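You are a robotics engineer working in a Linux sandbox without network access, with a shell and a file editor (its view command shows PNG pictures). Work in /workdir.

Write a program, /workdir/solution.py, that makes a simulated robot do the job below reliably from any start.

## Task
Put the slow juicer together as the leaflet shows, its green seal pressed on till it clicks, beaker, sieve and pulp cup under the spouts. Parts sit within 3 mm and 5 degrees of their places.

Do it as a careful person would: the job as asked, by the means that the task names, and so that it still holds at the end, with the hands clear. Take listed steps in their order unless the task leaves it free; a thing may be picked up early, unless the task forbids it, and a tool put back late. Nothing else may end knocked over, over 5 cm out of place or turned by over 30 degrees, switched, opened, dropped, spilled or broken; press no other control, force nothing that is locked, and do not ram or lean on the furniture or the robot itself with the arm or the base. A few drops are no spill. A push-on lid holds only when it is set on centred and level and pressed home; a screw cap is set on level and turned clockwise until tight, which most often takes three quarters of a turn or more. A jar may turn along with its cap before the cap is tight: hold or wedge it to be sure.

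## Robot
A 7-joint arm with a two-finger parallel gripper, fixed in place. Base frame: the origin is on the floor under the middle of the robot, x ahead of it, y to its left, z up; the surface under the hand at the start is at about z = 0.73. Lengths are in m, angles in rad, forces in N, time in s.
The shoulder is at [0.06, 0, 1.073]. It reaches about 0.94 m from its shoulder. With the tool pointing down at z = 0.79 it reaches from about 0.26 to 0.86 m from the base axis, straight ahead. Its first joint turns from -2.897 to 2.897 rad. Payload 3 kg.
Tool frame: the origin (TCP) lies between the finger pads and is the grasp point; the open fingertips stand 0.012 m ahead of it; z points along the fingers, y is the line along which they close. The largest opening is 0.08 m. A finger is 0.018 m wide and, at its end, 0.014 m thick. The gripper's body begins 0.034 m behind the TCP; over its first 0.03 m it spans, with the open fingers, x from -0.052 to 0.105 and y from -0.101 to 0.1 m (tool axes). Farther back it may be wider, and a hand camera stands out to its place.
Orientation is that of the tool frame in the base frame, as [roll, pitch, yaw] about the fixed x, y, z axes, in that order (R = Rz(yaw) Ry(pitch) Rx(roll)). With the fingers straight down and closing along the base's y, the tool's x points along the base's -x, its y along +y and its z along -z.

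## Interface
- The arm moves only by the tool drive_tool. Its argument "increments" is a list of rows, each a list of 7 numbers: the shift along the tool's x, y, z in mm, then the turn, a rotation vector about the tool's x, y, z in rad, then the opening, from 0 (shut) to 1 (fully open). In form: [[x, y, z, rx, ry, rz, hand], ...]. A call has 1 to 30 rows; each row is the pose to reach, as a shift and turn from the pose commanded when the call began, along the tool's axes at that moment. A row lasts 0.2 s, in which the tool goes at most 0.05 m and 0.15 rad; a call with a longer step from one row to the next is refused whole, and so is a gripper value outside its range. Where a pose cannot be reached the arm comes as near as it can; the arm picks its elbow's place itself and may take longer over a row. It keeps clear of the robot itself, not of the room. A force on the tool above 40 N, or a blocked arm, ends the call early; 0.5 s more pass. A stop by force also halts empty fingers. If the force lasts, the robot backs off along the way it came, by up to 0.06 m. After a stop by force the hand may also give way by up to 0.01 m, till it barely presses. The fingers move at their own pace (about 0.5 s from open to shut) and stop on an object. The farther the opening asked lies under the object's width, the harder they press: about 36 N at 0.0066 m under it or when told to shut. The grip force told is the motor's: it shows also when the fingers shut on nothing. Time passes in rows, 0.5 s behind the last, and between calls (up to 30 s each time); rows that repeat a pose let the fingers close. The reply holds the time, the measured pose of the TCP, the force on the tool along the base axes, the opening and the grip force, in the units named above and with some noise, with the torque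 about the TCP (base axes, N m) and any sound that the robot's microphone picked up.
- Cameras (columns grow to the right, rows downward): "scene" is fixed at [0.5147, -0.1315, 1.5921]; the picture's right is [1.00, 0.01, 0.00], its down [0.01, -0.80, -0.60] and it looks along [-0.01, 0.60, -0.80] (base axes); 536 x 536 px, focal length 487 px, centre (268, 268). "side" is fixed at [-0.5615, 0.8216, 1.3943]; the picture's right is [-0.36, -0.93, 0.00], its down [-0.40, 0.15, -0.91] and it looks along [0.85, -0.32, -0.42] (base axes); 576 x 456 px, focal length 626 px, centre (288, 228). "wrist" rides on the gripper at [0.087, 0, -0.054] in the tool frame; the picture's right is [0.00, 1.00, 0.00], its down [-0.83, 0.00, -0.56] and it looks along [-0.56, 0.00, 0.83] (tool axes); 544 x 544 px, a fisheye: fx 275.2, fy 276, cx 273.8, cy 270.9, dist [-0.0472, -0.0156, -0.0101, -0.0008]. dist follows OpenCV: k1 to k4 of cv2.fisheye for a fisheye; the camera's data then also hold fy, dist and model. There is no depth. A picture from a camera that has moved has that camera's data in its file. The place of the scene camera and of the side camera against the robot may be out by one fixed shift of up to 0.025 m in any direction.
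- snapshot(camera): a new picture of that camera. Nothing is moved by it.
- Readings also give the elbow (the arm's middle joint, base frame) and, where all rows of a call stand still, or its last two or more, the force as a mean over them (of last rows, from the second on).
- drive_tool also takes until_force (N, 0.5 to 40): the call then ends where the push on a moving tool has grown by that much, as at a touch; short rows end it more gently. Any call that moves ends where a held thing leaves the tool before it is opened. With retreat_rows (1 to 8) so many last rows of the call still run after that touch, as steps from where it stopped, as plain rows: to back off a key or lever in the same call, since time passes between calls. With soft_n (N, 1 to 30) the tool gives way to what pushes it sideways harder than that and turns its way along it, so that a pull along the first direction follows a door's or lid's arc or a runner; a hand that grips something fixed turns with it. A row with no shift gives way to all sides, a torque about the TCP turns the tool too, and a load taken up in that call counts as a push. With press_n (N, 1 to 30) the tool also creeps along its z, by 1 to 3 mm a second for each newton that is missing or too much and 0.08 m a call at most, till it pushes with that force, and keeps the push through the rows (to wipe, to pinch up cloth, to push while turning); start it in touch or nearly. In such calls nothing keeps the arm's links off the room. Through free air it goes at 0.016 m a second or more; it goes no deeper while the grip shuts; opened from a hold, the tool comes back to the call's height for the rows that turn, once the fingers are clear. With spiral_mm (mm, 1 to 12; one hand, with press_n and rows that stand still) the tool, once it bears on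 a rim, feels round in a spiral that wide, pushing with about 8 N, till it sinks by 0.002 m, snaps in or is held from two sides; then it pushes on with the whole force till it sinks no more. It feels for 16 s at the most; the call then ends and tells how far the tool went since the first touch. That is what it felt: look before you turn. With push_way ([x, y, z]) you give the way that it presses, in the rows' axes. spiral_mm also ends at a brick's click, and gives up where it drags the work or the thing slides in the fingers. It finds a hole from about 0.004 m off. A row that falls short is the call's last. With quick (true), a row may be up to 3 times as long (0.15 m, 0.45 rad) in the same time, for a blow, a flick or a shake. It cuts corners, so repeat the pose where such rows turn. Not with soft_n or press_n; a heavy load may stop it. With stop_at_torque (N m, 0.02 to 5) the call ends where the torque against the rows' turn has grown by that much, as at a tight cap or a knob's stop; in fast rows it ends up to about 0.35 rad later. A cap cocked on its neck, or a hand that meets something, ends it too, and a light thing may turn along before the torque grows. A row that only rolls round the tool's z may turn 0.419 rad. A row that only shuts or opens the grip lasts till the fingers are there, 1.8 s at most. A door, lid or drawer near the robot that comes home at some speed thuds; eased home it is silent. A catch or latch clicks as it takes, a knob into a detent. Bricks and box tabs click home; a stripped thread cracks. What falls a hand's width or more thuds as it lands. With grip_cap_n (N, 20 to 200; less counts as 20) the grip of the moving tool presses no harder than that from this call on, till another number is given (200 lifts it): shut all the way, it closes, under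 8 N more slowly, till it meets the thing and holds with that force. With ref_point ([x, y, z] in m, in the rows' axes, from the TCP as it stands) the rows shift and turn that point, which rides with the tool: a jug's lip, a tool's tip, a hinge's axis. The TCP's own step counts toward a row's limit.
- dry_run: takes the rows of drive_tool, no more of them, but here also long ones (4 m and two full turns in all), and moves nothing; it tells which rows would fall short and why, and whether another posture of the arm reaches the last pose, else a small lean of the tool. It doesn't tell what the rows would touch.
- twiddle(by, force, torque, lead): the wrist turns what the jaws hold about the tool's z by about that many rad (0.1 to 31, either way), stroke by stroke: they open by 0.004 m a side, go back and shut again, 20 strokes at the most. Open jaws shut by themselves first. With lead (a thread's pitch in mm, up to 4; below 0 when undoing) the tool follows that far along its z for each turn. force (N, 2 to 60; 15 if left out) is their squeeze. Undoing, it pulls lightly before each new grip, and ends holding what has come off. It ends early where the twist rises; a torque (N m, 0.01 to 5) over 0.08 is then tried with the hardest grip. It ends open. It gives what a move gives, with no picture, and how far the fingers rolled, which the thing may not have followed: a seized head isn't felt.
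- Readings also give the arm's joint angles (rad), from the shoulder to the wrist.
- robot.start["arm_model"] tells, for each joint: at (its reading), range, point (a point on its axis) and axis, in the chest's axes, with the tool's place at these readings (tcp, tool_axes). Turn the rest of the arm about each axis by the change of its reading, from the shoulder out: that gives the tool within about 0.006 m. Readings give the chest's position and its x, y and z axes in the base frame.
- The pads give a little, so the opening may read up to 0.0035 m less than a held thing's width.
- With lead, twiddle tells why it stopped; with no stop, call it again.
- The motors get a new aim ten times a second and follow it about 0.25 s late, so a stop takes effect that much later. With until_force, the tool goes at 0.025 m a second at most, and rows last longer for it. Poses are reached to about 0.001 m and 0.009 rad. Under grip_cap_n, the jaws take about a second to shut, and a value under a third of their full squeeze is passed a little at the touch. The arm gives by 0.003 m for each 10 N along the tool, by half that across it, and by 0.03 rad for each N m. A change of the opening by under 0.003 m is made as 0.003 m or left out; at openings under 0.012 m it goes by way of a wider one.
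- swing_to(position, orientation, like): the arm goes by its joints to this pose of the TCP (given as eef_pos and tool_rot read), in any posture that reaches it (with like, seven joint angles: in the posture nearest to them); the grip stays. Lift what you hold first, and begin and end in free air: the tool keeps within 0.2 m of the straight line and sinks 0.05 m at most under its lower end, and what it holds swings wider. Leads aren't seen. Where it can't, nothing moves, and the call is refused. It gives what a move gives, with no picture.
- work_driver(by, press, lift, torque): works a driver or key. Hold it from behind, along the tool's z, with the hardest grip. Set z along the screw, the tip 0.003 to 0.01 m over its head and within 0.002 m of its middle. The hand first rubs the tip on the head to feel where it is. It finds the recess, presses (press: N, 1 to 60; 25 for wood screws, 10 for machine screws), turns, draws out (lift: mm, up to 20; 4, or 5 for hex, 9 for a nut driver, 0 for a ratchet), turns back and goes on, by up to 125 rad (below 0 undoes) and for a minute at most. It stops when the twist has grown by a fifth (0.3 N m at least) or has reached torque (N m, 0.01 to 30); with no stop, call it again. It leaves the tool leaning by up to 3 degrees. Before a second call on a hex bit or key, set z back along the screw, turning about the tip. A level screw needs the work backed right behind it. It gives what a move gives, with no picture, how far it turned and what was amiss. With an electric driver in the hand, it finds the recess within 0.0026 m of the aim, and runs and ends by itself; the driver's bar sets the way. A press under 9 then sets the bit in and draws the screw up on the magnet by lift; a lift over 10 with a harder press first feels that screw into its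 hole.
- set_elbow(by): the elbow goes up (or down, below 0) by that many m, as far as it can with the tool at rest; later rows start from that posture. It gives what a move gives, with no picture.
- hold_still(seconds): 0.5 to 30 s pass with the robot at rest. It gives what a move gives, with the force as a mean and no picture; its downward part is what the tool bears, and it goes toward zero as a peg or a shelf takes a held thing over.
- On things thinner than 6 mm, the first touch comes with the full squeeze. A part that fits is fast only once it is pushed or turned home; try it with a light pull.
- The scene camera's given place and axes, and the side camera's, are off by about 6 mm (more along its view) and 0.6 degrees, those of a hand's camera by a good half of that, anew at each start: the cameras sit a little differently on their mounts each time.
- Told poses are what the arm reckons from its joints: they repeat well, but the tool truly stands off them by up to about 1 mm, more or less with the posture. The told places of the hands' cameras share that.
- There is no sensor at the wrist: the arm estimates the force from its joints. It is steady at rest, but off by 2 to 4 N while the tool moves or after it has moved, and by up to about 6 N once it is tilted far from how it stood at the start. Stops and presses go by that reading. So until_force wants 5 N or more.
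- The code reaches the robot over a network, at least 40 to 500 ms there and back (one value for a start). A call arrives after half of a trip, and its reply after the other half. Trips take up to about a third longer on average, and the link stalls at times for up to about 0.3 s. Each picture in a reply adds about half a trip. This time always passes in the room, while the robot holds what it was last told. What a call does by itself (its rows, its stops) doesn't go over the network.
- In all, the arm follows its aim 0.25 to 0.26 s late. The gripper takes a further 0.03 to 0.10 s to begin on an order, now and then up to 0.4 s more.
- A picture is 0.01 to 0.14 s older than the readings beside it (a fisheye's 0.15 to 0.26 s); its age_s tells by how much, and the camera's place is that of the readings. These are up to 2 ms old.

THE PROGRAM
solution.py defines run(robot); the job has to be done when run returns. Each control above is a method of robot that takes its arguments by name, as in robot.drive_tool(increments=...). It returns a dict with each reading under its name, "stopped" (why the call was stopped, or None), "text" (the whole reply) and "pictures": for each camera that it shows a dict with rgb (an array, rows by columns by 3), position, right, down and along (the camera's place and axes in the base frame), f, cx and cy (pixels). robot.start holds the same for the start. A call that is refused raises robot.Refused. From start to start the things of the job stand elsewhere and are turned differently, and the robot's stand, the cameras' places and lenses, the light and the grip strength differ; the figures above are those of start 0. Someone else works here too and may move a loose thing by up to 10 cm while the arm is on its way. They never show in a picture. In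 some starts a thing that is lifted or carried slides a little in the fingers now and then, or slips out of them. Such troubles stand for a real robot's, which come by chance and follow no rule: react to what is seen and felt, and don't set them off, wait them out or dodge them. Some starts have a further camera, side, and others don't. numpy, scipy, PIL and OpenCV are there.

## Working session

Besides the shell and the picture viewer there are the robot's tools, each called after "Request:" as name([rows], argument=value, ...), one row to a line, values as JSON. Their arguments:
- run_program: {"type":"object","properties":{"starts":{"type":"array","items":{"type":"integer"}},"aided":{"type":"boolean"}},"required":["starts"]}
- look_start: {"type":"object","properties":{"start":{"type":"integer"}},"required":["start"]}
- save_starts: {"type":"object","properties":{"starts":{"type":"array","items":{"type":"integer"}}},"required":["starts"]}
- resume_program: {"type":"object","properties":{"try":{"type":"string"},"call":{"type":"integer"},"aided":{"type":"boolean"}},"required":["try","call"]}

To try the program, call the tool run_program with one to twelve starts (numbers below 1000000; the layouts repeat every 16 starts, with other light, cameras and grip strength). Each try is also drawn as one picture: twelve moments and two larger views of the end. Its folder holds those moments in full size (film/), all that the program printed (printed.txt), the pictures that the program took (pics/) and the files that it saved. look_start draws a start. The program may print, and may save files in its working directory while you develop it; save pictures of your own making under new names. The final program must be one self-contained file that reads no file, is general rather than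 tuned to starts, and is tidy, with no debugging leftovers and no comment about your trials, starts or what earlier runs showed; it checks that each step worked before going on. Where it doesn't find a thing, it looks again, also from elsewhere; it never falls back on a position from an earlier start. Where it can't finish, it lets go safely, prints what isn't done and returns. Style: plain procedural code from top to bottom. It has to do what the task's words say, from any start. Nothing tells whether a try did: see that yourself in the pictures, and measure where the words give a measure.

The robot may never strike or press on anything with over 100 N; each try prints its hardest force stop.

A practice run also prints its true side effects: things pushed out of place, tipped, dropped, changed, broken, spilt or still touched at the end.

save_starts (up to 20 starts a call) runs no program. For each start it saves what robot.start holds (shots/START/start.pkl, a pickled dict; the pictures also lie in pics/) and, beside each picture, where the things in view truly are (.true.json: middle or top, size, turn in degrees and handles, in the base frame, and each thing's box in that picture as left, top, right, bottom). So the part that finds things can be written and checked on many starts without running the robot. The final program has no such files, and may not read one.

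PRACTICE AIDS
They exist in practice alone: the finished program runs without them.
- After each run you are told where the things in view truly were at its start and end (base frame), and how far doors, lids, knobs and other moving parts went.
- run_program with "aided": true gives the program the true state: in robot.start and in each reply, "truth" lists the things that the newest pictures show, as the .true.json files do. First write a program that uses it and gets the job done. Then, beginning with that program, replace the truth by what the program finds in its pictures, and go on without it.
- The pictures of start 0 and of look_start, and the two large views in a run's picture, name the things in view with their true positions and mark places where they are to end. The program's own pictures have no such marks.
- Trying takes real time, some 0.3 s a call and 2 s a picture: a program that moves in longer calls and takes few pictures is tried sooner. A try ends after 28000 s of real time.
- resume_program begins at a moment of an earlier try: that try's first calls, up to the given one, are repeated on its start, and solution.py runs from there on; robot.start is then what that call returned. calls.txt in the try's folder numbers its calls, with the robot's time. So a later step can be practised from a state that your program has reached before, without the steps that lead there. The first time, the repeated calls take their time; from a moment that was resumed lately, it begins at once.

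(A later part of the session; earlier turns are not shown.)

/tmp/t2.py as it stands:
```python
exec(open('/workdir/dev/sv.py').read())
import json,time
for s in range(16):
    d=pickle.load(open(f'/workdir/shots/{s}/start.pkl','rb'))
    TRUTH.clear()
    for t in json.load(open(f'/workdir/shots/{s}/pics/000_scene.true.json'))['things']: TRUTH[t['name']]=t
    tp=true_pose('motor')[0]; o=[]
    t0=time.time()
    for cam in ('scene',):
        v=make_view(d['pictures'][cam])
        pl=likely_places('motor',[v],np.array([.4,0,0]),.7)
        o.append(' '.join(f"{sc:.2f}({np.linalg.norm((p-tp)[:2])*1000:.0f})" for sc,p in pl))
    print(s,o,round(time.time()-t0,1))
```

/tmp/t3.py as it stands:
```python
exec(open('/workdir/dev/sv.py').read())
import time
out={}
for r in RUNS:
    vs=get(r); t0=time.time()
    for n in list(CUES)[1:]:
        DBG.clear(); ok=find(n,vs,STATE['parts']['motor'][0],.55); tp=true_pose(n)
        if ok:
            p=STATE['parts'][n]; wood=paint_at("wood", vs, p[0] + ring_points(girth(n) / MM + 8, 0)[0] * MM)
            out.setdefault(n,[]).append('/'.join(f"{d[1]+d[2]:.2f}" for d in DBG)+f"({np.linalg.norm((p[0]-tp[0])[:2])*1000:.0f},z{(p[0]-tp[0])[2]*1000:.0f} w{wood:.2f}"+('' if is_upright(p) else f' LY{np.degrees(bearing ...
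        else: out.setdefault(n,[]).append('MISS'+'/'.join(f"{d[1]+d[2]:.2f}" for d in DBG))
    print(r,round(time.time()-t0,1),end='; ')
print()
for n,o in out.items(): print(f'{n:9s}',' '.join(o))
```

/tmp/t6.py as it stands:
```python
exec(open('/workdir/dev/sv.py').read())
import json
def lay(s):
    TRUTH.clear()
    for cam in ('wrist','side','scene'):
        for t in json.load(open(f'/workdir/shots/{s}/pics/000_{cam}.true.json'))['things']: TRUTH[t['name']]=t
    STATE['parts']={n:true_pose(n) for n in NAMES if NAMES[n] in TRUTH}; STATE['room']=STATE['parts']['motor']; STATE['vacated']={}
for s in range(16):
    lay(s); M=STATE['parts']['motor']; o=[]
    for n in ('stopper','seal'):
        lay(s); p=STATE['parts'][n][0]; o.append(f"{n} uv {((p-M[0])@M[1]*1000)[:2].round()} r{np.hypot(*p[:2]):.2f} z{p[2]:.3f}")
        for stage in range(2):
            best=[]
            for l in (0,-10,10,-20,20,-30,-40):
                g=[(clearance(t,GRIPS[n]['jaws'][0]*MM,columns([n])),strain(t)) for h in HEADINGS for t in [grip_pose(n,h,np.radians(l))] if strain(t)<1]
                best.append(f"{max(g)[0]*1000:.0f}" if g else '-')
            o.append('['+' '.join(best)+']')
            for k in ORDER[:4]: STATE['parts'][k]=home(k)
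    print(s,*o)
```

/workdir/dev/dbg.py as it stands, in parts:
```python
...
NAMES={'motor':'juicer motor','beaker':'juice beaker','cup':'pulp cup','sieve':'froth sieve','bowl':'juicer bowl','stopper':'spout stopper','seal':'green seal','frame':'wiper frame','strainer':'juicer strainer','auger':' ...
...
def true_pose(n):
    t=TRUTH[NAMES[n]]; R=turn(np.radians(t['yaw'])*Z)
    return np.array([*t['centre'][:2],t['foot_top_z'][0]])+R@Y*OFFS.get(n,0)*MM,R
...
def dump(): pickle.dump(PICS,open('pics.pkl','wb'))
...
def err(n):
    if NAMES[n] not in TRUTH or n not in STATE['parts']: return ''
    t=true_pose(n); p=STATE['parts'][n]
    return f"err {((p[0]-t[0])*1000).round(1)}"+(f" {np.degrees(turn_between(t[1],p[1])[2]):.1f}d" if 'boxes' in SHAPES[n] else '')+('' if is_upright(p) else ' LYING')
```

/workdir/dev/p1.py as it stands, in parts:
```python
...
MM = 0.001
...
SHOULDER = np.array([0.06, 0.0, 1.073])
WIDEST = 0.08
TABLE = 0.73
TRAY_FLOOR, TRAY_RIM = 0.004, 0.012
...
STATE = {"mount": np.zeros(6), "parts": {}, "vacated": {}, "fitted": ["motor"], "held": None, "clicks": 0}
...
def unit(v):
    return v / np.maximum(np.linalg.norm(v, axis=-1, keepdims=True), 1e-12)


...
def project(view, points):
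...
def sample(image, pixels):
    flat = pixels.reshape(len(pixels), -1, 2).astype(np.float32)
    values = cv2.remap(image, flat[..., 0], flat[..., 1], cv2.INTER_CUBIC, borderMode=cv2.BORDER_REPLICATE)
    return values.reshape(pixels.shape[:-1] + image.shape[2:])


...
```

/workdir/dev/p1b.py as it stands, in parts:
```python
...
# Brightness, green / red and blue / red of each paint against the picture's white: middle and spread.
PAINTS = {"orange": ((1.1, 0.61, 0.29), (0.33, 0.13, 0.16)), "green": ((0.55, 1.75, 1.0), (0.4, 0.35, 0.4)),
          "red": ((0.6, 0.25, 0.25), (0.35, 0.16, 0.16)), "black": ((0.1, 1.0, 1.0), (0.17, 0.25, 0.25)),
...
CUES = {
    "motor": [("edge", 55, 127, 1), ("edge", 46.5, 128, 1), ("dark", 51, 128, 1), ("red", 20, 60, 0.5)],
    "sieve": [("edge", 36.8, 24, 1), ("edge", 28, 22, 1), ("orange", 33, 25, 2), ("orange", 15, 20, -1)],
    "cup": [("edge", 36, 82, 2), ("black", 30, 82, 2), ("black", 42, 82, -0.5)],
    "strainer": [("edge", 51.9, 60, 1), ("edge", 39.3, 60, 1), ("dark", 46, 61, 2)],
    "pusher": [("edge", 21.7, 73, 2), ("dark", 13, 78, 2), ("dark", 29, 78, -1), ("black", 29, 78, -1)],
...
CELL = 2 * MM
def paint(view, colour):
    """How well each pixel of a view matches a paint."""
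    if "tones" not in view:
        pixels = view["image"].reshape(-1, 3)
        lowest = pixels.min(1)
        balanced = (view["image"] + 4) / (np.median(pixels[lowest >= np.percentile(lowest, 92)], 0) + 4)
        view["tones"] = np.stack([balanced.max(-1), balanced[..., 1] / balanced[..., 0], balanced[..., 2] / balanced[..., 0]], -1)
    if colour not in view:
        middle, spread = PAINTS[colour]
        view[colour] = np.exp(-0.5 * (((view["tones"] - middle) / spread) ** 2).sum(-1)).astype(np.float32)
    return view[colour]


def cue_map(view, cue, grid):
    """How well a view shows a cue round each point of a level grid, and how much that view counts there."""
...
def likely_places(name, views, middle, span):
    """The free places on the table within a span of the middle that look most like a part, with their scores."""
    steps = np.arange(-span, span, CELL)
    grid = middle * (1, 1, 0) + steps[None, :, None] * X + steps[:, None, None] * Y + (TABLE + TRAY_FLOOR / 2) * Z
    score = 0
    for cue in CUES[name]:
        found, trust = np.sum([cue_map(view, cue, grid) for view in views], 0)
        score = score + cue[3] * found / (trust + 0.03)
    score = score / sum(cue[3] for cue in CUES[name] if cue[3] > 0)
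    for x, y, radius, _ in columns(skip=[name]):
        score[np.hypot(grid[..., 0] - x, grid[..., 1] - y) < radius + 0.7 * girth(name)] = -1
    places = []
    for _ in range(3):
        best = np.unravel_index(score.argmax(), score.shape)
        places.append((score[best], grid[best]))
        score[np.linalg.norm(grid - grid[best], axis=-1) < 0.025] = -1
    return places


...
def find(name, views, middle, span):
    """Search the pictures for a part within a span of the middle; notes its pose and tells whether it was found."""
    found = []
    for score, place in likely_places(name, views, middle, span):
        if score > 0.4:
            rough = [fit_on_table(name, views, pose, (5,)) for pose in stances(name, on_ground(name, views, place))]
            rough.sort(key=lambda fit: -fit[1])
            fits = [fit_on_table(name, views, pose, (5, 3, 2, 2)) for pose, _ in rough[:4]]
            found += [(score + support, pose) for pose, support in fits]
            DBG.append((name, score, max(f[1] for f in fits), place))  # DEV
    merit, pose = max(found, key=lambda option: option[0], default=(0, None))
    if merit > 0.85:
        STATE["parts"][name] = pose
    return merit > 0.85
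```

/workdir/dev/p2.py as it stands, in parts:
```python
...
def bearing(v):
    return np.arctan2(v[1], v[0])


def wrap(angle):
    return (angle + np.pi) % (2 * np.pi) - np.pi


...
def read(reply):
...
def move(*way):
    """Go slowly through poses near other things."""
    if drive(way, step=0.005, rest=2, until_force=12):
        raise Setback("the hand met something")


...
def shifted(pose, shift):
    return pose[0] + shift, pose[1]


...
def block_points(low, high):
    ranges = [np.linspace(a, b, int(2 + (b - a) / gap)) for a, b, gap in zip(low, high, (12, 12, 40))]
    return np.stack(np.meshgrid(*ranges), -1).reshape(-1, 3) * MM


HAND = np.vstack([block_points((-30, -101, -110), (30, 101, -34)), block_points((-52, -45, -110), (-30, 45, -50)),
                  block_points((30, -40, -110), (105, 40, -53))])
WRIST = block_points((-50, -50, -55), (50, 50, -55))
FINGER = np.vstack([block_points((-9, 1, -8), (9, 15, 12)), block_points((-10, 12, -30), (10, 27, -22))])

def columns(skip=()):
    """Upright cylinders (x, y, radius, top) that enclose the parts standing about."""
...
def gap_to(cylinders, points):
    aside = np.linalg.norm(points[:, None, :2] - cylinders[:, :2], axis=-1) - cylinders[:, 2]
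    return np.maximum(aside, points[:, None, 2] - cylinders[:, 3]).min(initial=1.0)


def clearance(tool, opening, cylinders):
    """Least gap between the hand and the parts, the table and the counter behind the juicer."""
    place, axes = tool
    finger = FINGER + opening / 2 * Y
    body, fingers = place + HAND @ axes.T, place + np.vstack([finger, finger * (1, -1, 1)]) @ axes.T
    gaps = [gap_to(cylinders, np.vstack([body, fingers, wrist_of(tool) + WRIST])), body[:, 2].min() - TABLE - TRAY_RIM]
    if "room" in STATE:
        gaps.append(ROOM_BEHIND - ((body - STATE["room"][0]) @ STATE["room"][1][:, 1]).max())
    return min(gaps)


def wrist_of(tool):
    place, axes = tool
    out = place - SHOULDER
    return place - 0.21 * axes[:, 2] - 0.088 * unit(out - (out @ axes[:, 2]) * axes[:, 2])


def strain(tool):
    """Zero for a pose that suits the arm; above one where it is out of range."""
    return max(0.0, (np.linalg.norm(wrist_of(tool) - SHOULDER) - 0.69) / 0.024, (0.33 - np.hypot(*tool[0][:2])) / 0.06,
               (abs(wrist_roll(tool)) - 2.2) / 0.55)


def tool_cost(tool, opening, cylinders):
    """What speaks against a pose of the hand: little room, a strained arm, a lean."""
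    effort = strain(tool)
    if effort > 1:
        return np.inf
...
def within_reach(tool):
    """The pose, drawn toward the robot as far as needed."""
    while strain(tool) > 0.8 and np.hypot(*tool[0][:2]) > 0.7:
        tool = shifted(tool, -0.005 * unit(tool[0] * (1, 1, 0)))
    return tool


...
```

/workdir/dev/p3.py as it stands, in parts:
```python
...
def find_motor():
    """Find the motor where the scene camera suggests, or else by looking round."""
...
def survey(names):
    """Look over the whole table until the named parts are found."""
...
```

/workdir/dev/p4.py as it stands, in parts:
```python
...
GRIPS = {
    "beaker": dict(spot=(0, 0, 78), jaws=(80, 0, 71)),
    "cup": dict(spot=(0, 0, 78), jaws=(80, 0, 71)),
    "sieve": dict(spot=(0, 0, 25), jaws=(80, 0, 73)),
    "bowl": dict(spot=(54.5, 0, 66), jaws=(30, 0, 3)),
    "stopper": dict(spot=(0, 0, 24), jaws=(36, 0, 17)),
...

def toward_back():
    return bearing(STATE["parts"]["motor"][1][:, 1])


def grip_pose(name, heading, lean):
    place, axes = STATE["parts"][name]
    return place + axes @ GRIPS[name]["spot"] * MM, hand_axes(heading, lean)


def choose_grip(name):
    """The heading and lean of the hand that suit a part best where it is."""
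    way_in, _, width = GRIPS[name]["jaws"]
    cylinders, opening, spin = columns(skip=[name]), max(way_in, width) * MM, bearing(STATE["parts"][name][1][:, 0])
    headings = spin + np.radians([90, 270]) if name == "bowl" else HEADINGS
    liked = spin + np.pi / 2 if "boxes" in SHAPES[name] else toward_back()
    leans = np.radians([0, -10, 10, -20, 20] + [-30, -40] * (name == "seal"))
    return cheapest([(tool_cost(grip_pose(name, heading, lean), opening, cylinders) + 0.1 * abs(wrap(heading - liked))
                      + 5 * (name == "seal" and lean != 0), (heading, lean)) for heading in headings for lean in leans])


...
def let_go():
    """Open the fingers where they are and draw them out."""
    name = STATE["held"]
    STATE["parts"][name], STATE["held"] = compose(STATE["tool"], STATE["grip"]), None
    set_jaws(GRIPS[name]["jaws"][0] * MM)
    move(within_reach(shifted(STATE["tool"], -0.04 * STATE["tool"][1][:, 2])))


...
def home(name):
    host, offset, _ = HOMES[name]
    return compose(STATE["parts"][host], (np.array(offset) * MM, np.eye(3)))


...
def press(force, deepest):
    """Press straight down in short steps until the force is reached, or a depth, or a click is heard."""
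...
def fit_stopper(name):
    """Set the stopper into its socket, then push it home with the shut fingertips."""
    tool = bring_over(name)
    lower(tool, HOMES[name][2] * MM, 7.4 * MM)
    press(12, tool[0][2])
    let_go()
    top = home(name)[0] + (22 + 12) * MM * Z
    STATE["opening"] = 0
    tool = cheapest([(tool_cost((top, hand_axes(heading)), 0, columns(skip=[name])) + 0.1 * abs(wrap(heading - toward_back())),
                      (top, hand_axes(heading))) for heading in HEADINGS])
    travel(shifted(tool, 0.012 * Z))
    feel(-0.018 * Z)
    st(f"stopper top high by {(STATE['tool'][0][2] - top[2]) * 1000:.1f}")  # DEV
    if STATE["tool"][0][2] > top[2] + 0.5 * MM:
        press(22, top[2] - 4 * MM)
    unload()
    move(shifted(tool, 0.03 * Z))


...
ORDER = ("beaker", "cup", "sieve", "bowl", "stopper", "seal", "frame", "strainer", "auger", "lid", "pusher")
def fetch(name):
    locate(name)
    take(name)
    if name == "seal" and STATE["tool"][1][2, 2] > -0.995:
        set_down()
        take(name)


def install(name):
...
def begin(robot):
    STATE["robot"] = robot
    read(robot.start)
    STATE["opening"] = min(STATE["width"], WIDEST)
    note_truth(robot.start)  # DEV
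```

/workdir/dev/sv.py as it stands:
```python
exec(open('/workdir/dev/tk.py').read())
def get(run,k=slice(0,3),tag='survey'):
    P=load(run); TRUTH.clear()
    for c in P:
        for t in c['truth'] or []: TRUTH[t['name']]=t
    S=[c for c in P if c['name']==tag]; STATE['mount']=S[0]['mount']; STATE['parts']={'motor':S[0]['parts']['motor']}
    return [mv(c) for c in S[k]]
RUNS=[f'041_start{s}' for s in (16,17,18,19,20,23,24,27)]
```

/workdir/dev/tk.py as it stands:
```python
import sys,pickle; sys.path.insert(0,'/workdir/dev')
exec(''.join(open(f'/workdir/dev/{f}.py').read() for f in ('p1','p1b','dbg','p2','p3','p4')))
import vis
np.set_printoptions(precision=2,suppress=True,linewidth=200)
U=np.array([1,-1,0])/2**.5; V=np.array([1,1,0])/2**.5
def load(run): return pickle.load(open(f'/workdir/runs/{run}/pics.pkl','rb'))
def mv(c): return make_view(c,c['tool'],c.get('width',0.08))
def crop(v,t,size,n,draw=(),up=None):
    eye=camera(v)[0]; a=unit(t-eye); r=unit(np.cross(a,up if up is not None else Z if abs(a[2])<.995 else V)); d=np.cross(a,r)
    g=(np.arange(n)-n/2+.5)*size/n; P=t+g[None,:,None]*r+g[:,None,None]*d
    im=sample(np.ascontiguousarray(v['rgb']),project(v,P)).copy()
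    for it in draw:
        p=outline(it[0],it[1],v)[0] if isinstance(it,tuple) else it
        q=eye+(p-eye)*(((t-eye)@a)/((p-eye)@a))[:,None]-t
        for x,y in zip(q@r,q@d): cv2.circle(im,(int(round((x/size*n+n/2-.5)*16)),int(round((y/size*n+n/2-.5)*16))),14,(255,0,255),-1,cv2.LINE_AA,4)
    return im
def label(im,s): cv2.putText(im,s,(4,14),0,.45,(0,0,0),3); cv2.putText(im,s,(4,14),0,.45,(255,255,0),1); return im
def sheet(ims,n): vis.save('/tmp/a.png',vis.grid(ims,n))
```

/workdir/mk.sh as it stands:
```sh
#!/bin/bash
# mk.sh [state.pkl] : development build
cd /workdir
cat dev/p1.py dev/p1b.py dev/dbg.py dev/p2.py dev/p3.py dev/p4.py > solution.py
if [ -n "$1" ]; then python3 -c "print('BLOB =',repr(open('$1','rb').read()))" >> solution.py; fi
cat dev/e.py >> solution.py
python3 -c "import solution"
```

```bash
cd /workdir; cat > /tmp/t7.py <<'E'
exec(open('/tmp/t6.py').read().split('for s in range(16)')[0])
def who(n,tool):
    place,axes=tool; o=[]
    for k in STATE['parts']:
        if k==n: continue
        c=columns([q for q in STATE['parts'] if q!=k])
        for nm,pts in (('body',place+HAND@axes.T),('wrist',wrist_of(tool)+WRIST)):
            g=gap_to(c,pts)
            if g<.015: o.append(f'{k}/{nm} {g*1000:.0f}')
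    return ' '.join(o)+f" low {((place+HAND@axes.T)[:,2].min()-TABLE)*1000:.0f} back {((place+HAND@axes.T-STATE['room'][0])@STATE['room'][1][:,1]).max()*1000:.0f}"
for s,n in ((11,'seal'),(7,'seal'),(8,'seal'),(1,'seal'),(5,'stopper'),(11,'stopper')):
    lay(s)
    for k in ORDER[:4]: STATE['parts'][k]=home(k)
    p=STATE['parts'][n][0]; print(s,n,'dist',np.linalg.norm((p-SHOULDER)[:2]).round(3))
    for l in ((-5,5,-15,-25,-30,-35,-40,-45) if n=='seal' else (-25,-30,-35,-40,-45,20,25)):
        g=[(clearance(t,GRIPS[n]['jaws'][0]*MM,columns([n])),strain(t),h) for h in np.radians(np.arange(0,360,5)) for t in [grip_pose(n,h,np.radians(l))] if strain(t)<1.2]
        if g:
            b=max(g); print('   ',l,f"gap {b[0]*1000:.0f} strain {b[1]:.2f} h {np.degrees(wrap(b[2]-bearing(p-SHOULDER))):.0f}",who(n,grip_pose(n,b[2],np.radians(l))))
E
python3 /tmp/t7.py; python3 - <<'E'
import pickle
d=pickle.load(open('/workdir/shots/0/start.pkl','rb')); print(d['arm_model'])
E
```

```text
11 seal dist 0.877
    -35 gap 5 strain 1.18 h 159 beaker/wrist 7 sieve/wrist 6 strainer/body 5 low 27 back 246
    -40 gap 1 strain 1.08 h 154 beaker/wrist 6 sieve/wrist 5 strainer/body 1 low 21 back 239
    -45 gap -8 strain 1.05 h 149 beaker/wrist 7 sieve/wrist 6 strainer/body -8 strainer/wrist 10 low 15 back 232
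7 seal dist 0.872
    -30 gap 19 strain 1.20 h 165  low 31 back 300
    -35 gap 15 strain 1.17 h -155  low 27 back 301
    -40 gap 9 strain 1.17 h -155 strainer/wrist 15 low 21 back 294
    -45 gap 3 strain 1.01 h 145 strainer/wrist 14 low 15 back 283
8 seal dist 0.798
    -5 gap 7 strain 0.56 h 164 frame/body 7 strainer/body 11 low 52 back 224
    5 gap 4 strain 0.58 h -21 frame/body 4 strainer/body 5 low 52 back 168
    -15 gap 0 strain 0.00 h 164 frame/body 0 strainer/body 7 low 46 back 212
    -25 gap -5 strain 0.00 h 164 frame/body -5 strainer/body 3 low 39 back 197
    -30 gap -7 strain 0.00 h 164 frame/body -7 strainer/body 2 low 35 back 189
    -35 gap -8 strain 0.00 h 164 frame/body -8 strainer/body -4 low 31 back 180
    -40 gap -12 strain 0.23 h 174 frame/body -12 frame/wrist 11 strainer/body -9 low 25 back 176
    -45 gap -12 strain 1.13 h -101 frame/body -12 strainer/body -6 low 19 back 238
1 seal dist 0.792
    -5 gap 6 strain 0.97 h -162 frame/body 6 low 52 back 209
    5 gap 4 strain 0.43 h -37 frame/body 4 strainer/body 13 low 52 back 164
    -15 gap -5 strain 1.13 h -157 frame/body -5 low 46 back 197
    -25 gap -13 strain 1.15 h -92 frame/body -13 strainer/body 14 low 39 back 227
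    -30 gap -17 strain 0.90 h -97 frame/body -17 low 35 back 225
    -35 gap -17 strain 0.98 h -97 frame/body -17 strainer/body 14 low 31 back 227
    -40 gap -20 strain 0.18 h 173 frame/body -20 frame/wrist 12 strainer/body -6 low 25 back 162
    -45 gap -20 strain 0.18 h 173 frame/body -20 frame/wrist 1 strainer/body -8 low 19 back 153
5 stopper dist 0.509
    -25 gap 2 strain 0.00 h 120 beaker/body 6 sieve/body 2 strainer/body 5 low 46 back 19
    -30 gap 5 strain 0.00 h 120 beaker/body 10 sieve/body 5 strainer/body 6 low 42 back 12
    -35 gap 7 strain 0.00 h 120 beaker/body 14 sieve/body 7 strainer/body 9 low 39 back 5
    -40 gap 13 strain 0.00 h 120 sieve/body 13 strainer/body 13 low 33 back -3
    -45 gap 13 strain 0.00 h 120  low 27 back -8
    20 gap -1 strain 0.00 h -70 beaker/body 3 sieve/body -1 strainer/body 0 low 42 back 19
    25 gap 2 strain 0.00 h -65 beaker/body 5 sieve/body 2 strainer/body 3 low 32 back 11
11 stopper dist 0.634
    -25 gap 2 strain 0.00 h 130 beaker/body 7 sieve/body 2 strainer/body 5 low 46 back 18
    -30 gap 5 strain 0.00 h 130 beaker/body 11 sieve/body 5 strainer/body 6 low 42 back 11
    -35 gap 8 strain 0.00 h 130 beaker/body 15 sieve/body 8 strainer/body 10 low 39 back 4
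    -40 gap 13 strain 0.00 h 130 sieve/body 14 strainer/body 14 low 33 back -3
    -45 gap 13 strain 0.00 h 130  low 27 back -9
    20 gap 0 strain 0.00 h -60 beaker/body 3 sieve/body 0 strainer/body 1 low 42 back 19
    25 gap 3 strain 0.00 h -55 beaker/body 5 sieve/body 3 strainer/body 4 low 32 back 10
{'at': [1.26275, -0.15429, 0.00244, 2.30453, 0.00017, 0.99187, 1.26536], 'range': [[-2.86234, 2.86234], [-1.72788, 1.72788], [-2.86234, 2.86234], [0.10472, 3.03687], [-2.86234, 2.86234], [-0.57596, 3.12414], [-3.64774, 2.07694]], 'point': [[0.06, 0.0, 0.0], [0.06, 0.0, 0.0], [0.0453, -0.0463, 0.3122], [0.0698, 0.0314, 0.3249], [0.1802, 0.3809, 0.1837], [0.1802, 0.3809, 0.1837], [0.2067, 0.4648, 0.0767]], 'axis': [[0.0, 0.0, 1.0], [-0.9529, 0.3033, 0.0], [-0.0466, -0.1465, 0.9881], [-0.9536, 0.301, -0.0004], [0.2521, 0.798, -0.5475], [-0.9536, 0.3011, -0.0002], [0.0001, -0.0004, -1.0]], 'slides': [False, False, False, False, False, False, False], 'tcp': [0.2067, 0.4648, -0.0233], 'tool_axes': [[-1.0, 0.0005, -0.0001], [0.0005, 1.0, -0.0004], [0.0001, -0.0004, -1.0]]}
```

```bash
cd /workdir; cat > /tmp/t8.py <<'E'
exec(open('/tmp/t6.py').read().split('for s in range(16)')[0])
for r in RUNS:
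    s=int(r.split('start')[1]); lay(s%16); a={n:STATE['parts'][n][0] for n in ('motor','seal','stopper')}
    get(r); print(s,[(n,((true_pose(n)[0]-a[n])*1000).round()) for n in a])
E
python3 /tmp/t8.py
```

```text
16 [('motor', array([0., 0., 0.])), ('seal', array([0., 0., 0.])), ('stopper', array([0., 0., 0.]))]
17 [('motor', array([0., 0., 0.])), ('seal', array([0., 0., 0.])), ('stopper', array([0., 0., 0.]))]
18 [('motor', array([0., 0., 0.])), ('seal', array([0., 0., 0.])), ('stopper', array([0., 0., 0.]))]
19 [('motor', array([0., 0., 0.])), ('seal', array([0., 0., 0.])), ('stopper', array([0., 0., 0.]))]
20 [('motor', array([0., 0., 0.])), ('seal', array([0., 0., 0.])), ('stopper', array([0., 0., 0.]))]
23 [('motor', array([0., 0., 0.])), ('seal', array([0., 0., 0.])), ('stopper', array([0., 0., 0.]))]
24 [('motor', array([0., 0., 0.])), ('seal', array([0., 0., 0.])), ('stopper', array([0., 0., 0.]))]
27 [('motor', array([0., 0., 0.])), ('seal', array([0., 0., 0.])), ('stopper', array([0., 0., 0.]))]
```

```bash
cd /workdir; python3 - <<'E'
s=open('/workdir/dev/p2.py').read()
s=s.replace('''WRIST = block_points((-50, -50, -55), (50, 50, -55))\n''','')
s=s.replace('''    gaps = [gap_to(cylinders, np.vstack([body, fingers, wrist_of(tool) + WRIST])), body[:, 2].min() - TABLE - TRAY_RIM]''','''    gaps = [gap_to(cylinders, np.vstack([body, fingers])), gap_to(cylinders, arm_balls(tool)) - 0.05,
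            body[:, 2].min() - TABLE - TRAY_RIM]''')
a=s.index('def wrist_of'); b=s.index('def strain')
s=s[:a]+s[b:]
s=s.replace('''def clearance(''','''def wrist_of(tool):
    place, axes = tool
    out = place - SHOULDER
    return place - 0.207 * axes[:, 2] - 0.088 * unit(out - (out @ axes[:, 2]) * axes[:, 2])


def arm_balls(tool):
    """Middles of balls, 0.05 m in radius, that enclose the wrist and the forearm."""
    wrist, along = wrist_of(tool), tool[1][:, 2]
    back = unit(unit(SHOULDER - wrist) + 0.25 * Z)
    left = unit(np.cross(along, back))
    return np.array([wrist + a * left + b * back for a in (0, 0.04, 0.08) for b in (0, 0.05, 0.1, 0.15)]
                    + [tool[0] - d * along for d in (0.15, 0.2, 0.25)])


def clearance(''')
s=s.replace("- 0.69) / 0.024","- 0.69) / 0.028")
s=s.replace("Least gap between the hand and","Least gap between the hand or wrist and")
open('/workdir/dev/p2.py','w').write(s)
s=open('/workdir/dev/p4.py').read()
s=s.replace('''[-30, -40] * (name == "seal"))''','''[-30, -35, -40, -45] * (name in ("seal", "stopper")))''')
s=s.replace('''    move(within_reach(shifted(STATE["tool"], -0.04 * STATE["tool"][1][:, 2])))''','''    move(within_reach(shifted(STATE["tool"], 0.04 * Z)))''')
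open('/workdir/dev/p4.py','w').write(s)
E
sed -i "s/('wrist',wrist_of(tool)+WRIST))/('wrist',arm_balls(tool)))/; s/g=gap_to(c,pts)/g=gap_to(c,pts)-.05*(nm=='wrist')/; s/strain(t)<1.2/strain(t)<1/" /tmp/t7.py; python3 /tmp/t7.py; python3 /tmp/t5.py | sed 's/put [a-z]* gap[5-7];//g'
```

```text
11 seal dist 0.877
    -35 gap -2 strain 0.99 h 169 beaker/wrist -1 sieve/wrist -2 bowl/wrist 10 frame/wrist 14 strainer/body 3 strainer/wrist 4 low 27 back 239
    -40 gap -14 strain 0.81 h 174 beaker/wrist -13 sieve/wrist -14 bowl/wrist 4 strainer/body -3 strainer/wrist -11 low 21 back 233
    -45 gap -14 strain 0.98 h 149 beaker/wrist 12 sieve/wrist 3 stopper/wrist -1 strainer/body -8 strainer/wrist -14 low 15 back 232
7 seal dist 0.872
    -35 gap 15 strain 0.81 h -175  low 27 back 297
    -40 gap 7 strain 0.86 h -165 beaker/wrist 10 sieve/wrist 7 strainer/wrist 9 low 21 back 292
    -45 gap -6 strain 0.86 h -165 beaker/wrist 6 sieve/wrist 5 strainer/wrist -6 low 15 back 283
8 seal dist 0.798
    -5 gap 7 strain 0.51 h 164 frame/body 7 strainer/body 11 low 52 back 224
    5 gap 4 strain 0.53 h -21 frame/body 4 strainer/body 5 low 52 back 168
    -15 gap 0 strain 0.00 h 164 frame/body 0 strainer/body 7 low 46 back 212
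    -25 gap -5 strain 0.00 h 164 frame/body -5 strainer/body 3 low 39 back 197
    -30 gap -7 strain 0.00 h 164 frame/body -7 strainer/body 2 low 35 back 189
    -35 gap -8 strain 0.00 h 164 frame/body -8 frame/wrist 10 strainer/body -4 low 31 back 180
    -40 gap -12 strain 0.23 h 174 frame/body -12 frame/wrist 6 strainer/body -9 low 25 back 176
    -45 gap -12 strain 0.98 h -101 frame/body -12 strainer/body -6 strainer/wrist 11 low 19 back 238
1 seal dist 0.792
    -5 gap 6 strain 0.97 h -162 frame/body 6 low 52 back 209
    5 gap 4 strain 0.40 h -37 frame/body 4 strainer/body 13 low 52 back 164
    -15 gap -5 strain 0.97 h -162 frame/body -5 low 46 back 200
    -25 gap -13 strain 1.00 h -92 frame/body -13 strainer/body 14 low 39 back 227
    -30 gap -17 strain 0.79 h -97 frame/body -17 low 35 back 225
    -35 gap -17 strain 0.86 h -97 frame/body -17 strainer/body 14 low 31 back 227
    -40 gap -20 strain 0.18 h 173 frame/body -20 frame/wrist 5 strainer/body -6 low 25 back 162
    -45 gap -20 strain 0.18 h 173 frame/body -20 frame/wrist 3 strainer/body -8 low 19 back 153
5 stopper dist 0.509
    -25 gap 2 strain 0.00 h 120 beaker/body 6 sieve/body 2 strainer/body 5 low 46 back 19
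    -30 gap 5 strain 0.00 h 120 beaker/body 10 sieve/body 5 strainer/body 6 low 42 back 12
    -35 gap 7 strain 0.00 h 120 beaker/body 14 sieve/body 7 strainer/body 9 low 39 back 5
    -40 gap 13 strain 0.00 h 120 sieve/body 13 strainer/body 13 low 33 back -3
    -45 gap 13 strain 0.00 h 120  low 27 back -8
    20 gap -1 strain 0.00 h -70 beaker/body 3 sieve/body -1 strainer/body 0 low 42 back 19
    25 gap 2 strain 0.00 h -65 beaker/body 5 sieve/body 2 strainer/body 3 low 32 back 11
11 stopper dist 0.634
    -25 gap 2 strain 0.00 h 130 beaker/body 7 sieve/body 2 strainer/body 5 low 46 back 18
    -30 gap 5 strain 0.00 h 130 beaker/body 11 sieve/body 5 strainer/body 6 low 42 back 11
    -35 gap 8 strain 0.00 h 130 beaker/body 15 sieve/body 8 strainer/body 10 low 39 back 4
    -40 gap 13 strain 0.00 h 130 sieve/body 14 strainer/body 14 low 33 back -3
    -45 gap 13 strain 0.00 h 130  low 27 back -9
    20 gap 0 strain 0.00 h -60 beaker/body 3 sieve/body 0 strainer/body 1 low 42 back 19
    25 gap 3 strain 0.00 h -55 beaker/body 5 sieve/body 3 strainer/body 4 low 32 back 10
0   sieve h-81 l10 gap20 s0.0;   seal h131 l-30 gap11 s0.0; 
1   sieve h-31 l10 gap20 s0.0;  stopper h138 l-40 gap13 s0.0; put stopper gap4; seal h-13 l0 gap13 s0.9; pusher h6 l10 gap75 s0.3; 
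2     seal h4 l10 gap18 s0.3; 
3   sieve h-31 l10 gap22 s0.0;  stopper h138 l-40 gap13 s0.0; put stopper gap4; seal h178 l-20 gap21 s0.3; pusher h6 l10 gap75 s0.3; 
4     seal h-171 l-35 gap15 s0.7; pusher h23 l10 gap89 s0.0; 
5    stopper h126 l-40 gap13 s0.0; put stopper gap4; 
6    stopper h132 l-40 gap13 s0.0; put stopper gap4; 
7     seal h-172 l-35 gap15 s0.8; pusher h6 l10 gap75 s0.3; 
8     seal h168 l-10 gap4 s0.0; pusher h6 l10 gap75 s0.3; 
9     seal h-5 l0 gap9 s0.0; pusher h23 l20 gap54 s0.0; 
10    stopper h138 l-40 gap13 s0.0; put stopper gap4; 
11   sieve h-5 l10 gap20 s0.1;  stopper h135 l-40 gap13 s0.0; put stopper gap4; seal FAIL take; pusher h25 l10 gap98 s0.0; 
12    stopper h143 l-40 gap13 s0.0; put stopper gap4; seal h-6 l10 gap23 s0.4; pusher h32 l10 gap81 s0.0; 
13     
14     
15    stopper h149 l-40 gap13 s0.0; put stopper gap4; 
```

```bash
cd /workdir; python3 - <<'E'
s=open('/workdir/dev/p4.py').read()
s=s.replace('''    press(12, tool[0][2])
''','''    if is_plumb(tool):
        press(12, tool[0][2])
''')
s=s.replace('''if name == "seal" and STATE["tool"][1][2, 2] > -0.995:''','''if name == "seal" and not is_plumb(STATE["tool"]):''')
s=s.replace('''def toward_back():''','''def is_plumb(tool):
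    return tool[1][2, 2] < -0.998


def toward_back():''')
s=s.replace("[0, -10, 10, -20, 20] + [-30, -35, -40, -45]","[0, -10, 10, -20, 20] + [-5, -30, -35, -40, -45]")
open('/workdir/dev/p4.py','w').write(s)
E
cat > dev/e.py <<'E'


def run(robot):
    try:
        begin(robot); STATE['opening']=WIDEST
        find_motor()
        survey(list(CUES)[1:])
        print('  survey', [(n,err(n)) for n in ORDER if NAMES[n] in TRUTH and np.linalg.norm((STATE['parts'][n][0]-true_pose(n)[0]))>.004])
        for name in ORDER:
            install(name)
    finally:
        dump()
E
./mk.sh
```

```text
(no output)
```

Request:
run_program(starts=[13], aided=true)

```text
start 13: the program crashed; ended at 91 s after 54 calls; force stops 0; side effects: none; picture: runs/042_start13/film.png
truly, at the start (base frame, m): juicer motor middle [0.427, 0.357, 0.812], turned -45.0 degrees; juicer bowl middle [0.147, 0.486, 0.774], turned -45.0 degrees; wiper frame middle [0.207, 0.606, 0.762], turned -45.0 degrees; juicer strainer middle [0.322, 0.54, 0.765], turned -45.0 degrees; auger middle [0.581, 0.021, 0.771], turned -45.0 degrees; chute lid middle [0.5, 0.123, 0.781], turned -45.0 degrees; fruit pusher middle [0.713, 0.153, 0.773], turned -172.0 degrees; spout stopper middle [0.181, 0.346, 0.745], turned 173.0 degrees; juice beaker middle [0.568, 0.224, 0.775], turned -45.0 degrees; pulp cup middle [0.646, 0.093, 0.775], turned -147.0 degrees; froth sieve middle [0.67, 0.27, 0.747], turned 41.0 degrees; green seal middle [0.346, 0.717, 0.734], turned 33.0 degrees; left draining tray middle [0.224, 0.532, 0.736], turned -45.0 degrees; right draining tray middle [0.603, 0.153, 0.736], turned -45.0 degrees; juicer leaflet middle [0.761, 0.651, 1.033], turned -46.0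 degrees
truly, at the end (base frame, m): juicer motor middle [0.427, 0.357, 0.812], turned -45.0 degrees; juicer bowl middle [0.147, 0.486, 0.774], turned -45.0 degrees; wiper frame middle [0.207, 0.606, 0.762], turned -45.0 degrees; juicer strainer middle [0.322, 0.54, 0.765], turned -45.0 degrees; auger middle [0.581, 0.021, 0.771], turned -45.0 degrees; chute lid middle [0.5, 0.123, 0.781], turned -45.0 degrees; fruit pusher middle [0.713, 0.153, 0.773], turned -172.0 degrees; spout stopper middle [0.181, 0.346, 0.745], turned 173.0 degrees; juice beaker middle [0.568, 0.224, 0.775], turned -45.0 degrees; pulp cup middle [0.646, 0.093, 0.775], turned -147.0 degrees; froth sieve middle [0.67, 0.27, 0.747], turned 41.0 degrees; green seal middle [0.346, 0.717, 0.734], turned 33.0 degrees; right draining tray middle [0.603, 0.153, 0.736], turned -45.0 degrees; folded orange t-shirt middle [0.734, 0.263, 0.479], turned -44.0 degrees; folded yellow t-shirt middle [0.738, 0.273, 0.458], turned -46.0 degrees
   motor err [ 0.1 -1.6 -0.4] 0.2d 0.81 7 [ 0.7877 -0.0304 -3.6713 -2.5173  2.3669  4.0996]
  survey []
   take beaker [50.  0.] err [-0.6 -1.2 -0. ] []
Traceback (most recent call last):
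  File "solution.py", line 1149, in run
    install(name)
    ~~~~~~~^^^^^^
  File "solution.py", line 1126, in install
    fetch(name)
    ~~~~~^^^^^^
  File "solution.py", line 1119, in fetch
    take(name)
    ~~~~^^^^^^
  File "solution.py", line 882, in take
    raise Setback("it is no longer where it was")
<run_path>.Setback: it is no longer where it was
```

```bash
cd /workdir; cat > /tmp/t9.py <<'E'
exec(open('/workdir/dev/sv.py').read())
import glob
seen=set()
for r in ('042_start13','013_start13','016_start13','035_start13','040_start13'):
    for c in load(r):
        if c['name'].startswith('take') and (r,c['name']) not in seen and not c.get('held'):
            seen.add((r,c['name'])); n=c['name'].split()[1]; STATE['mount']=c['mount']; STATE['parts']=dict(c['parts']); v=mv(c)
            if n not in STATE['parts']: continue
            p=STATE['parts'][n][0]
            pl=likely_places(n,[v],p,.06)
            steps=np.arange(-.06,.06,CELL); grid=p*(1,1,0)+steps[None,:,None]*X+steps[:,None,None]*Y+(TABLE+.002)*Z
            print(r[:3],n,[(round(s,2),round(np.linalg.norm((q-p)[:2])*1000)) for s,q in pl],[tuple(round(float(a[30,30]),2) for a in cue_map(v,cue,grid)) for cue in CUES[n]])
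E
python3 /tmp/t9.py | sed 's/np.float[0-9]*//g'
```

```text
042 beaker [((0.56), 2), ((0.29), 26), ((0.28), 50)] [(0.17, 0.34), (0.14, 0.33), (0.36, 0.64), (0.28, 0.33)]
013 beaker [((0.56), 0), ((0.32), 26), ((0.31), 49)] [(0.2, 0.34), (0.13, 0.34), (0.39, 0.64), (0.29, 0.34)]
013 cup [((0.79), 3), ((0.32), 23), ((0.29), 28)] [(0.26, 0.34), (0.31, 0.34), (0.05, 0.34)]
013 sieve [((0.55), 0), ((0.22), 25), ((0.18), 58)] [(0.3, 0.36), (0.34, 0.37), (0.11, 0.36), (0.0, 0.38)]
013 bowl [((0.61), 0), ((0.27), 35), ((0.25), 44)] [(0.16, 0.25), (0.27, 0.49), (0.34, 0.46), (0.2, 0.24)]
035 stopper [((0.5), 6), ((0.1), 45), ((0.1), 44)] [(0.19, 0.39), (0.17, 0.39), (0.0, 0.39)]
035 frame [((0.67), 2), ((0.44), 25), ((0.43), 25)] [(0.29, 0.38), (0.26, 0.4), (0.34, 0.57), (0.31, 0.38)]
035 strainer [((0.67), 0), ((0.39), 30), ((0.34), 30)] [(0.31, 0.38), (0.26, 0.38), (0.26, 0.38)]
040 auger [((0.55), 4), ((0.34), 60), ((0.32), 22)] [(0.27, 0.62), (0.32, 0.51), (0.1, 0.36), (0.23, 0.34)]
040 lid [((0.51), 2), ((0.38), 25), ((0.35), 26)] [(0.25, 0.55), (0.2, 0.52), (0.43, 0.53)]
040 pusher [((0.62), 2), ((0.34), 24), ((0.15), 49)] [(0.23, 0.38), (0.3, 0.35), (0.07, 0.35), (0.04, 0.35)]
```

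```bash
cd /workdir; python3 - <<'E'
s=open('/workdir/dev/p1b.py').read()
s=s.replace("steps = np.arange(-span, span, CELL)","steps = np.arange(-span - 0.07, span + 0.07, CELL)")
s=s.replace('''    for x, y, radius, _ in columns(skip=[name]):''','''    score[np.linalg.norm((grid - middle)[..., :2], axis=-1) > span] = -1
    for x, y, radius, _ in columns(skip=[name]):''')
open('/workdir/dev/p1b.py','w').write(s)
E
cat > /tmp/t9.py <<'E'
exec(open('/workdir/dev/sv.py').read())
for r in ('013_start13','035_start13','042_start13'):
    for c in load(r):
        STATE['mount']=c['mount']; v=mv(c)
        for n,off in (('sieve',[(.033,0,.026),(-.033,0,.026),(0,.033,.026)]),('stopper',[(0,0,.022),(0,0,.012)])):
            if c['name'] in ('take '+n,'locate beaker') and n in c['parts']:
                paint(v,'orange'); px=v['image'].reshape(-1,3); lo=px.min(1)
                print(r,c['name'],n,sample(v['tones'],project(v,c['parts'][n][0]+np.array([off])))[0].ravel(),np.median(px[lo>=np.percentile(lo,92)],0))
E
python3 /tmp/t9.py
```

```text
013_start13 take sieve sieve [0.78 0.51 0.16 0.75 0.51 0.16 0.76 0.51 0.17] [248.32 243.31 237.89]
035_start13 take stopper stopper [0.89 0.51 0.16 0.87 0.51 0.18] [254.18 253.55 249.14]
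042_start13 locate beaker sieve [0.94 0.56 0.25 0.88 0.56 0.24 1.05 0.57 0.26] [213.07 207.06 199.05]
042_start13 locate beaker stopper [1.18 0.66 0.37 1.09 0.6  0.29] [213.07 207.06 199.05]
```

```bash
cd /workdir; python3 - <<'E'
s=open('/workdir/dev/p1b.py').read()
s=s.replace('"orange": ((1.1, 0.61, 0.29), (0.33, 0.13, 0.16))','"orange": ((1.0, 0.58, 0.26), (0.45, 0.13, 0.16))')
s=s.replace("np.exp(-0.5 * (((view[\"tones\"] - middle) / spread) ** 2).sum(-1))","np.exp(-((((view[\"tones\"] - middle) / spread) ** 2).sum(-1) / 2.6) ** 2)")
open('/workdir/dev/p1b.py','w').write(s)
E
python3 /tmp/t3.py | sed 's/z-0/z0/g; s/w-0/w0/g; s/,z0//g'; python3 /tmp/t2.py | cut -c1-30 | tr '\n' ' '
```

```text
041_start16 14.8; 041_start17 14.4; 041_start18 15.8; 041_start19 15.4; 041_start20 15.9; 041_start23 15.2; 041_start24 15.6; 041_start27 14.4; 
sieve     1.50(2 w0.10) 1.63(2 w0.09) 1.75(2 w0.04) 1.45(5 w0.10) 1.55(4 w0.07) 1.71(1 w0.07) 1.64(2 w0.08) 1.66(1 w0.08)
cup       1.37/0.67(3 w0.00) 1.42/0.81/0.76(1 w0.00) 1.41/0.76/0.69(2 w0.00) 1.34/0.81(4 w0.00) 1.33/0.70/0.80(4 w0.00) 1.44/0.85/0.67(2 w0.00) 1.38/0.87/0.81(3 w0.00) 1.29/0.95/0.67(2 w0.00)
strainer  1.55/0.70/0.64(1 w0.00) 1.67/0.77/0.60(1 w0.00) 1.76/0.71/0.64(1 w0.00) 1.48/0.74(3 w0.00) 1.50/0.65/0.70(1 w0.00) 1.75/0.71(1 w0.00) 1.70/0.72/0.72(1 w0.00) 1.69(2 w0.00)
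pusher    1.34(2 w0.04) 1.43(1 w0.00) 1.38/0.69(2 w0.00) 1.28(4 w0.00) 1.35(4 w0.00) 1.43/0.69(1 w0.00) 1.46/0.68(2 w0.00) 1.25(1 w0.04)
bowl      1.09(2 w0.00) 1.28(1 w0.00) 1.22/0.72(1 w0.00) 1.15(1 w0.00) 1.12/0.64(1 w0.00) 1.13(1 w0.00) 1.21/0.72/0.65(0 w0.00) 1.21(3 w0.00)
frame     1.23(2 w0.01) 1.39/0.72(1 w0.00) 1.37(2 w0.01) 1.26(3 w0.00) 1.20(1 w0.01) 1.36(1 w0.01) 1.37(1 w0.00) 1.33(2 w0.02)
lid       1.01/0.72/0.73(3 w0.01) 1.27/0.81/0.79(1 w0.01) 1.28/0.83/0.81(2,z-1 w0.00) 1.07/0.80/0.60(3 w0.01) 1.17/0.86/0.85(3 w0.01) 1.22/0.79/0.80(1,z-1 w0.00) 1.25/0.80/0.60(1 w0.01) 1.26/0.78/0.83(1 w0.01)
beaker    1.14/0.73/0.81(2 w0.00) 1.26/0.71/0.65(1 w0.00) 1.23/0.71/0.69(3 w0.00) 1.07/0.74/0.66(4 w0.00) 1.20/0.77/0.70(3 w0.00) 1.23/0.65(1 w0.00) 1.20/0.59/0.72(1 w0.00) 1.24/0.69(0 w0.00)
auger     1.31/0.70/0.72(2 w0.00) 1.30/0.75/0.79(3 w0.00) 1.32/0.79(2 w0.00) 1.30/0.79/0.63(5 w0.00) 1.28/0.88(4 w0.00) 1.39/0.77(3 w0.00) 1.27/0.80(3 w0.00) 1.30/0.76(4 w0.00)
seal      1.35(2 w0.73) 1.78(1 w0.00) 1.57(2 w0.73) 1.34(6 w0.70) 1.41(4 w0.74) 1.57(0 w0.78) 1.64(2 w0.01) 1.59(2 w0.79)
stopper   1.33(8,z13 w0.71 LY-134) 1.75(1 w0.02) 1.54(1 w0.90) 1.24(2 w0.02) 1.71(2 w0.05) 1.49(13,z9 w0.37 LY-103) 1.37(2 w0.91) 1.63(2 w0.02)
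0 ['0.68(6) 0.47(541) 0.41(482 1 ['0.69(28) 0.48(557) 0.44(55 2 ['0.65(18) 0.40(493) 0.40(47 3 ['0.63(2) 0.47(423) 0.40(433 4 ['0.68(22) 0.43(241) 0.41(49 5 ['0.67(10) 0.46(251) 0.41(41 6 ['0.65(9) 0.41(504) 0.39(490 7 ['0.70(26) 0.49(601) 0.47(63 8 ['0.67(14) 0.44(564) 0.43(53 9 ['0.66(17) 0.42(512) 0.38(25 10 ['0.63(8) 0.39(28) 0.34(131 11 ['0.63(19) 0.47(258) 0.41(5 12 ['0.72(2) 0.45(468) 0.40(46 13 ['0.63(9) 0.39(34) 0.32(535 14 ['0.67(5) 0.42(248) 0.40(47 15 ['0.67(19) 0.49(212) 0.37(5 
```

```bash
cd /workdir; sed -i 's/merit > 0.85/merit > 0.9/' dev/p1b.py; ./mk.sh
```

```text
(no output)
```

Request:
run_program(starts=[13], aided=true)

```text
start 13: the program crashed; ended at 375 s after 203 calls; force stops 0; side effects: none; picture: runs/043_start13/film.png
truly, at the start (base frame, m): juicer motor middle [0.427, 0.357, 0.812], turned -45.0 degrees; juicer bowl middle [0.147, 0.486, 0.774], turned -45.0 degrees; wiper frame middle [0.207, 0.606, 0.762], turned -45.0 degrees; juicer strainer middle [0.322, 0.54, 0.765], turned -45.0 degrees; auger middle [0.581, 0.021, 0.771], turned -45.0 degrees; chute lid middle [0.5, 0.123, 0.781], turned -45.0 degrees; fruit pusher middle [0.713, 0.153, 0.773], turned -172.0 degrees; spout stopper middle [0.181, 0.346, 0.745], turned 173.0 degrees; juice beaker middle [0.568, 0.224, 0.775], turned -45.0 degrees; pulp cup middle [0.646, 0.093, 0.775], turned -147.0 degrees; froth sieve middle [0.67, 0.27, 0.747], turned 41.0 degrees; green seal middle [0.346, 0.717, 0.734], turned 33.0 degrees; left draining tray middle [0.224, 0.532, 0.736], turned -45.0 degrees; right draining tray middle [0.603, 0.153, 0.736], turned -45.0 degrees; juicer leaflet middle [0.761, 0.651, 1.033], turned -46.0 degrees
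truly, at the end (base frame, m): juicer motor middle [0.428, 0.357, 0.812], turned -45.0 degrees; juicer bowl middle [0.44, 0.369, 0.892], turned -46.0 degrees; wiper frame middle [0.207, 0.606, 0.762], turned -45.0 degrees; juicer strainer middle [0.322, 0.54, 0.765], turned -45.0 degrees; auger middle [0.581, 0.02, 0.771], turned -45.0 degrees; chute lid middle [0.5, 0.123, 0.781], turned -45.0 degrees; fruit pusher middle [0.713, 0.153, 0.773], turned -172.0 degrees; spout stopper middle [0.181, 0.346, 0.745], turned 173.0 degrees; juice beaker middle [0.338, 0.384, 0.779], turned -90.0 degrees; pulp cup middle [0.456, 0.267, 0.779], turned -111.0 degrees; froth sieve middle [0.339, 0.384, 0.817], turned -19.0 degrees; green seal middle [0.346, 0.717, 0.734], turned 33.0 degrees; left draining tray middle [0.224, 0.532, 0.736], turned -45.0 degrees
0.81), np.float32(0.67))]
   gripped cup t 167.5 p [0.6466, 0.0925, 0.8115] F [0.9, -1.0, 0.1] w 0.0713 31.0
MARK cup_held 170.0
   grip cup [ 1.  -0.1 77.6] moved [ 0.3 -0.4 -0.5] [ 0.1 -0.4 -0. ] 0.8
   down cup [0. 0. 0.]: high by 0.5 t 196.2 p [0.4555, 0.2673, 0.8154] F [1.3, -0.1, 0.6] w 0.0713 31.4
   inspect cup [0.2 0.2 0.1] [0.  0.1 0. ] 0.85
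      truth cup ([0.456, 0.267, 0.779], -111.0, 0, [0.738, 0.82])
MARK cup 214.7
   take sieve [60.  0.] err [ 0.3 -0.9 -0.3] [(np.float32(0.81), np.float32(0.86))]
   gripped sieve t 235.0 p [0.6707, 0.2697, 0.7589] F [0.7, -1.9, -1.2] w 0.0728 30.3
MARK sieve_held 237.5
   grip sieve [-0.2 -0.8 25.5] moved [-1.1 -0.7  0.3] [ 0.1 -0.  -0. ] 0.72
   down sieve [0. 0. 0.]: high by -0.2 t 261.7 p [0.3382, 0.3841, 0.8287] F [-0.1, -0.2, 1.4] w 0.0722 28.8
   inspect sieve [ 0.6 -0.1  0.4] [-0.4 -0.1 -0. ] 0.89
      truth sieve ([0.339, 0.384, 0.817], -19.0, 0, [0.804, 0.83])
MARK sieve 282.3
   take bowl [46.  0.] err [-0.9 -2.1 -0.1] 2.5d [(np.float32(0.56), np.float32(0.54))]
   gripped bowl t 302.2 p [0.1831, 0.4444, 0.7999] F [2.1, -1.6, 2.0] w 0.0037 31.3
MARK bowl_held 304.7
   grip bowl [ 1.4 52.8 66.5] moved [-0.6 -1.5  0.8] [ 0.6 -0.2  0.8] 0.48
   down bowl [0. 0. 0.]: high by 2.1 t 316.8 p [0.4749, 0.3286, 0.9196] F [-0.2, 1.8, -1.8] w 0.0037 30.9
   down bowl [1.2 0.  0. ]: high by 1.9 t 325.9 p [0.4762, 0.328, 0.9194] F [-2.5, 3.1, -1.4] w 0.0037 31.1
   down bowl [-1.2  0.   0. ]: high by 2.2 t 332.1 p [0.4744, 0.328, 0.9197] F [-1.3, 0.5, -3.7] w 0.0037 30.6
   down bowl [-0.6  1.   0. ]: high by 0.9 t 342.7 p [0.4751, 0.3291, 0.9184] F [0.5, -3.8, -0.2] w 0.0037 30.8
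   inspect bowl [ 0.1  0.6 -0.2] [ 0.3  0.1 -0.6] 0.58
      truth bowl ([0.44, 0.369, 0.892], -46.0, 0, [0.852, 0.932])
MARK bowl 361.3
   take stopper [50.  0.] err [10.3 14.2  9.1] LYING [(np.float32(0.84), np.float32(0.52))]
Traceback (most recent call last):
  File "solution.py", line 1150, in run
    install(name)
    ~~~~~~~^^^^^^
  File "solution.py", line 1127, in install
    fetch(name)
    ~~~~~^^^^^^
  File "solution.py", line 1120, in fetch
    take(name)
    ~~~~^^^^^^
  File "solution.py", line 883, in take
    raise Setback("it is no longer where it was")
<run_path>.Setback: it is no longer where it was
```

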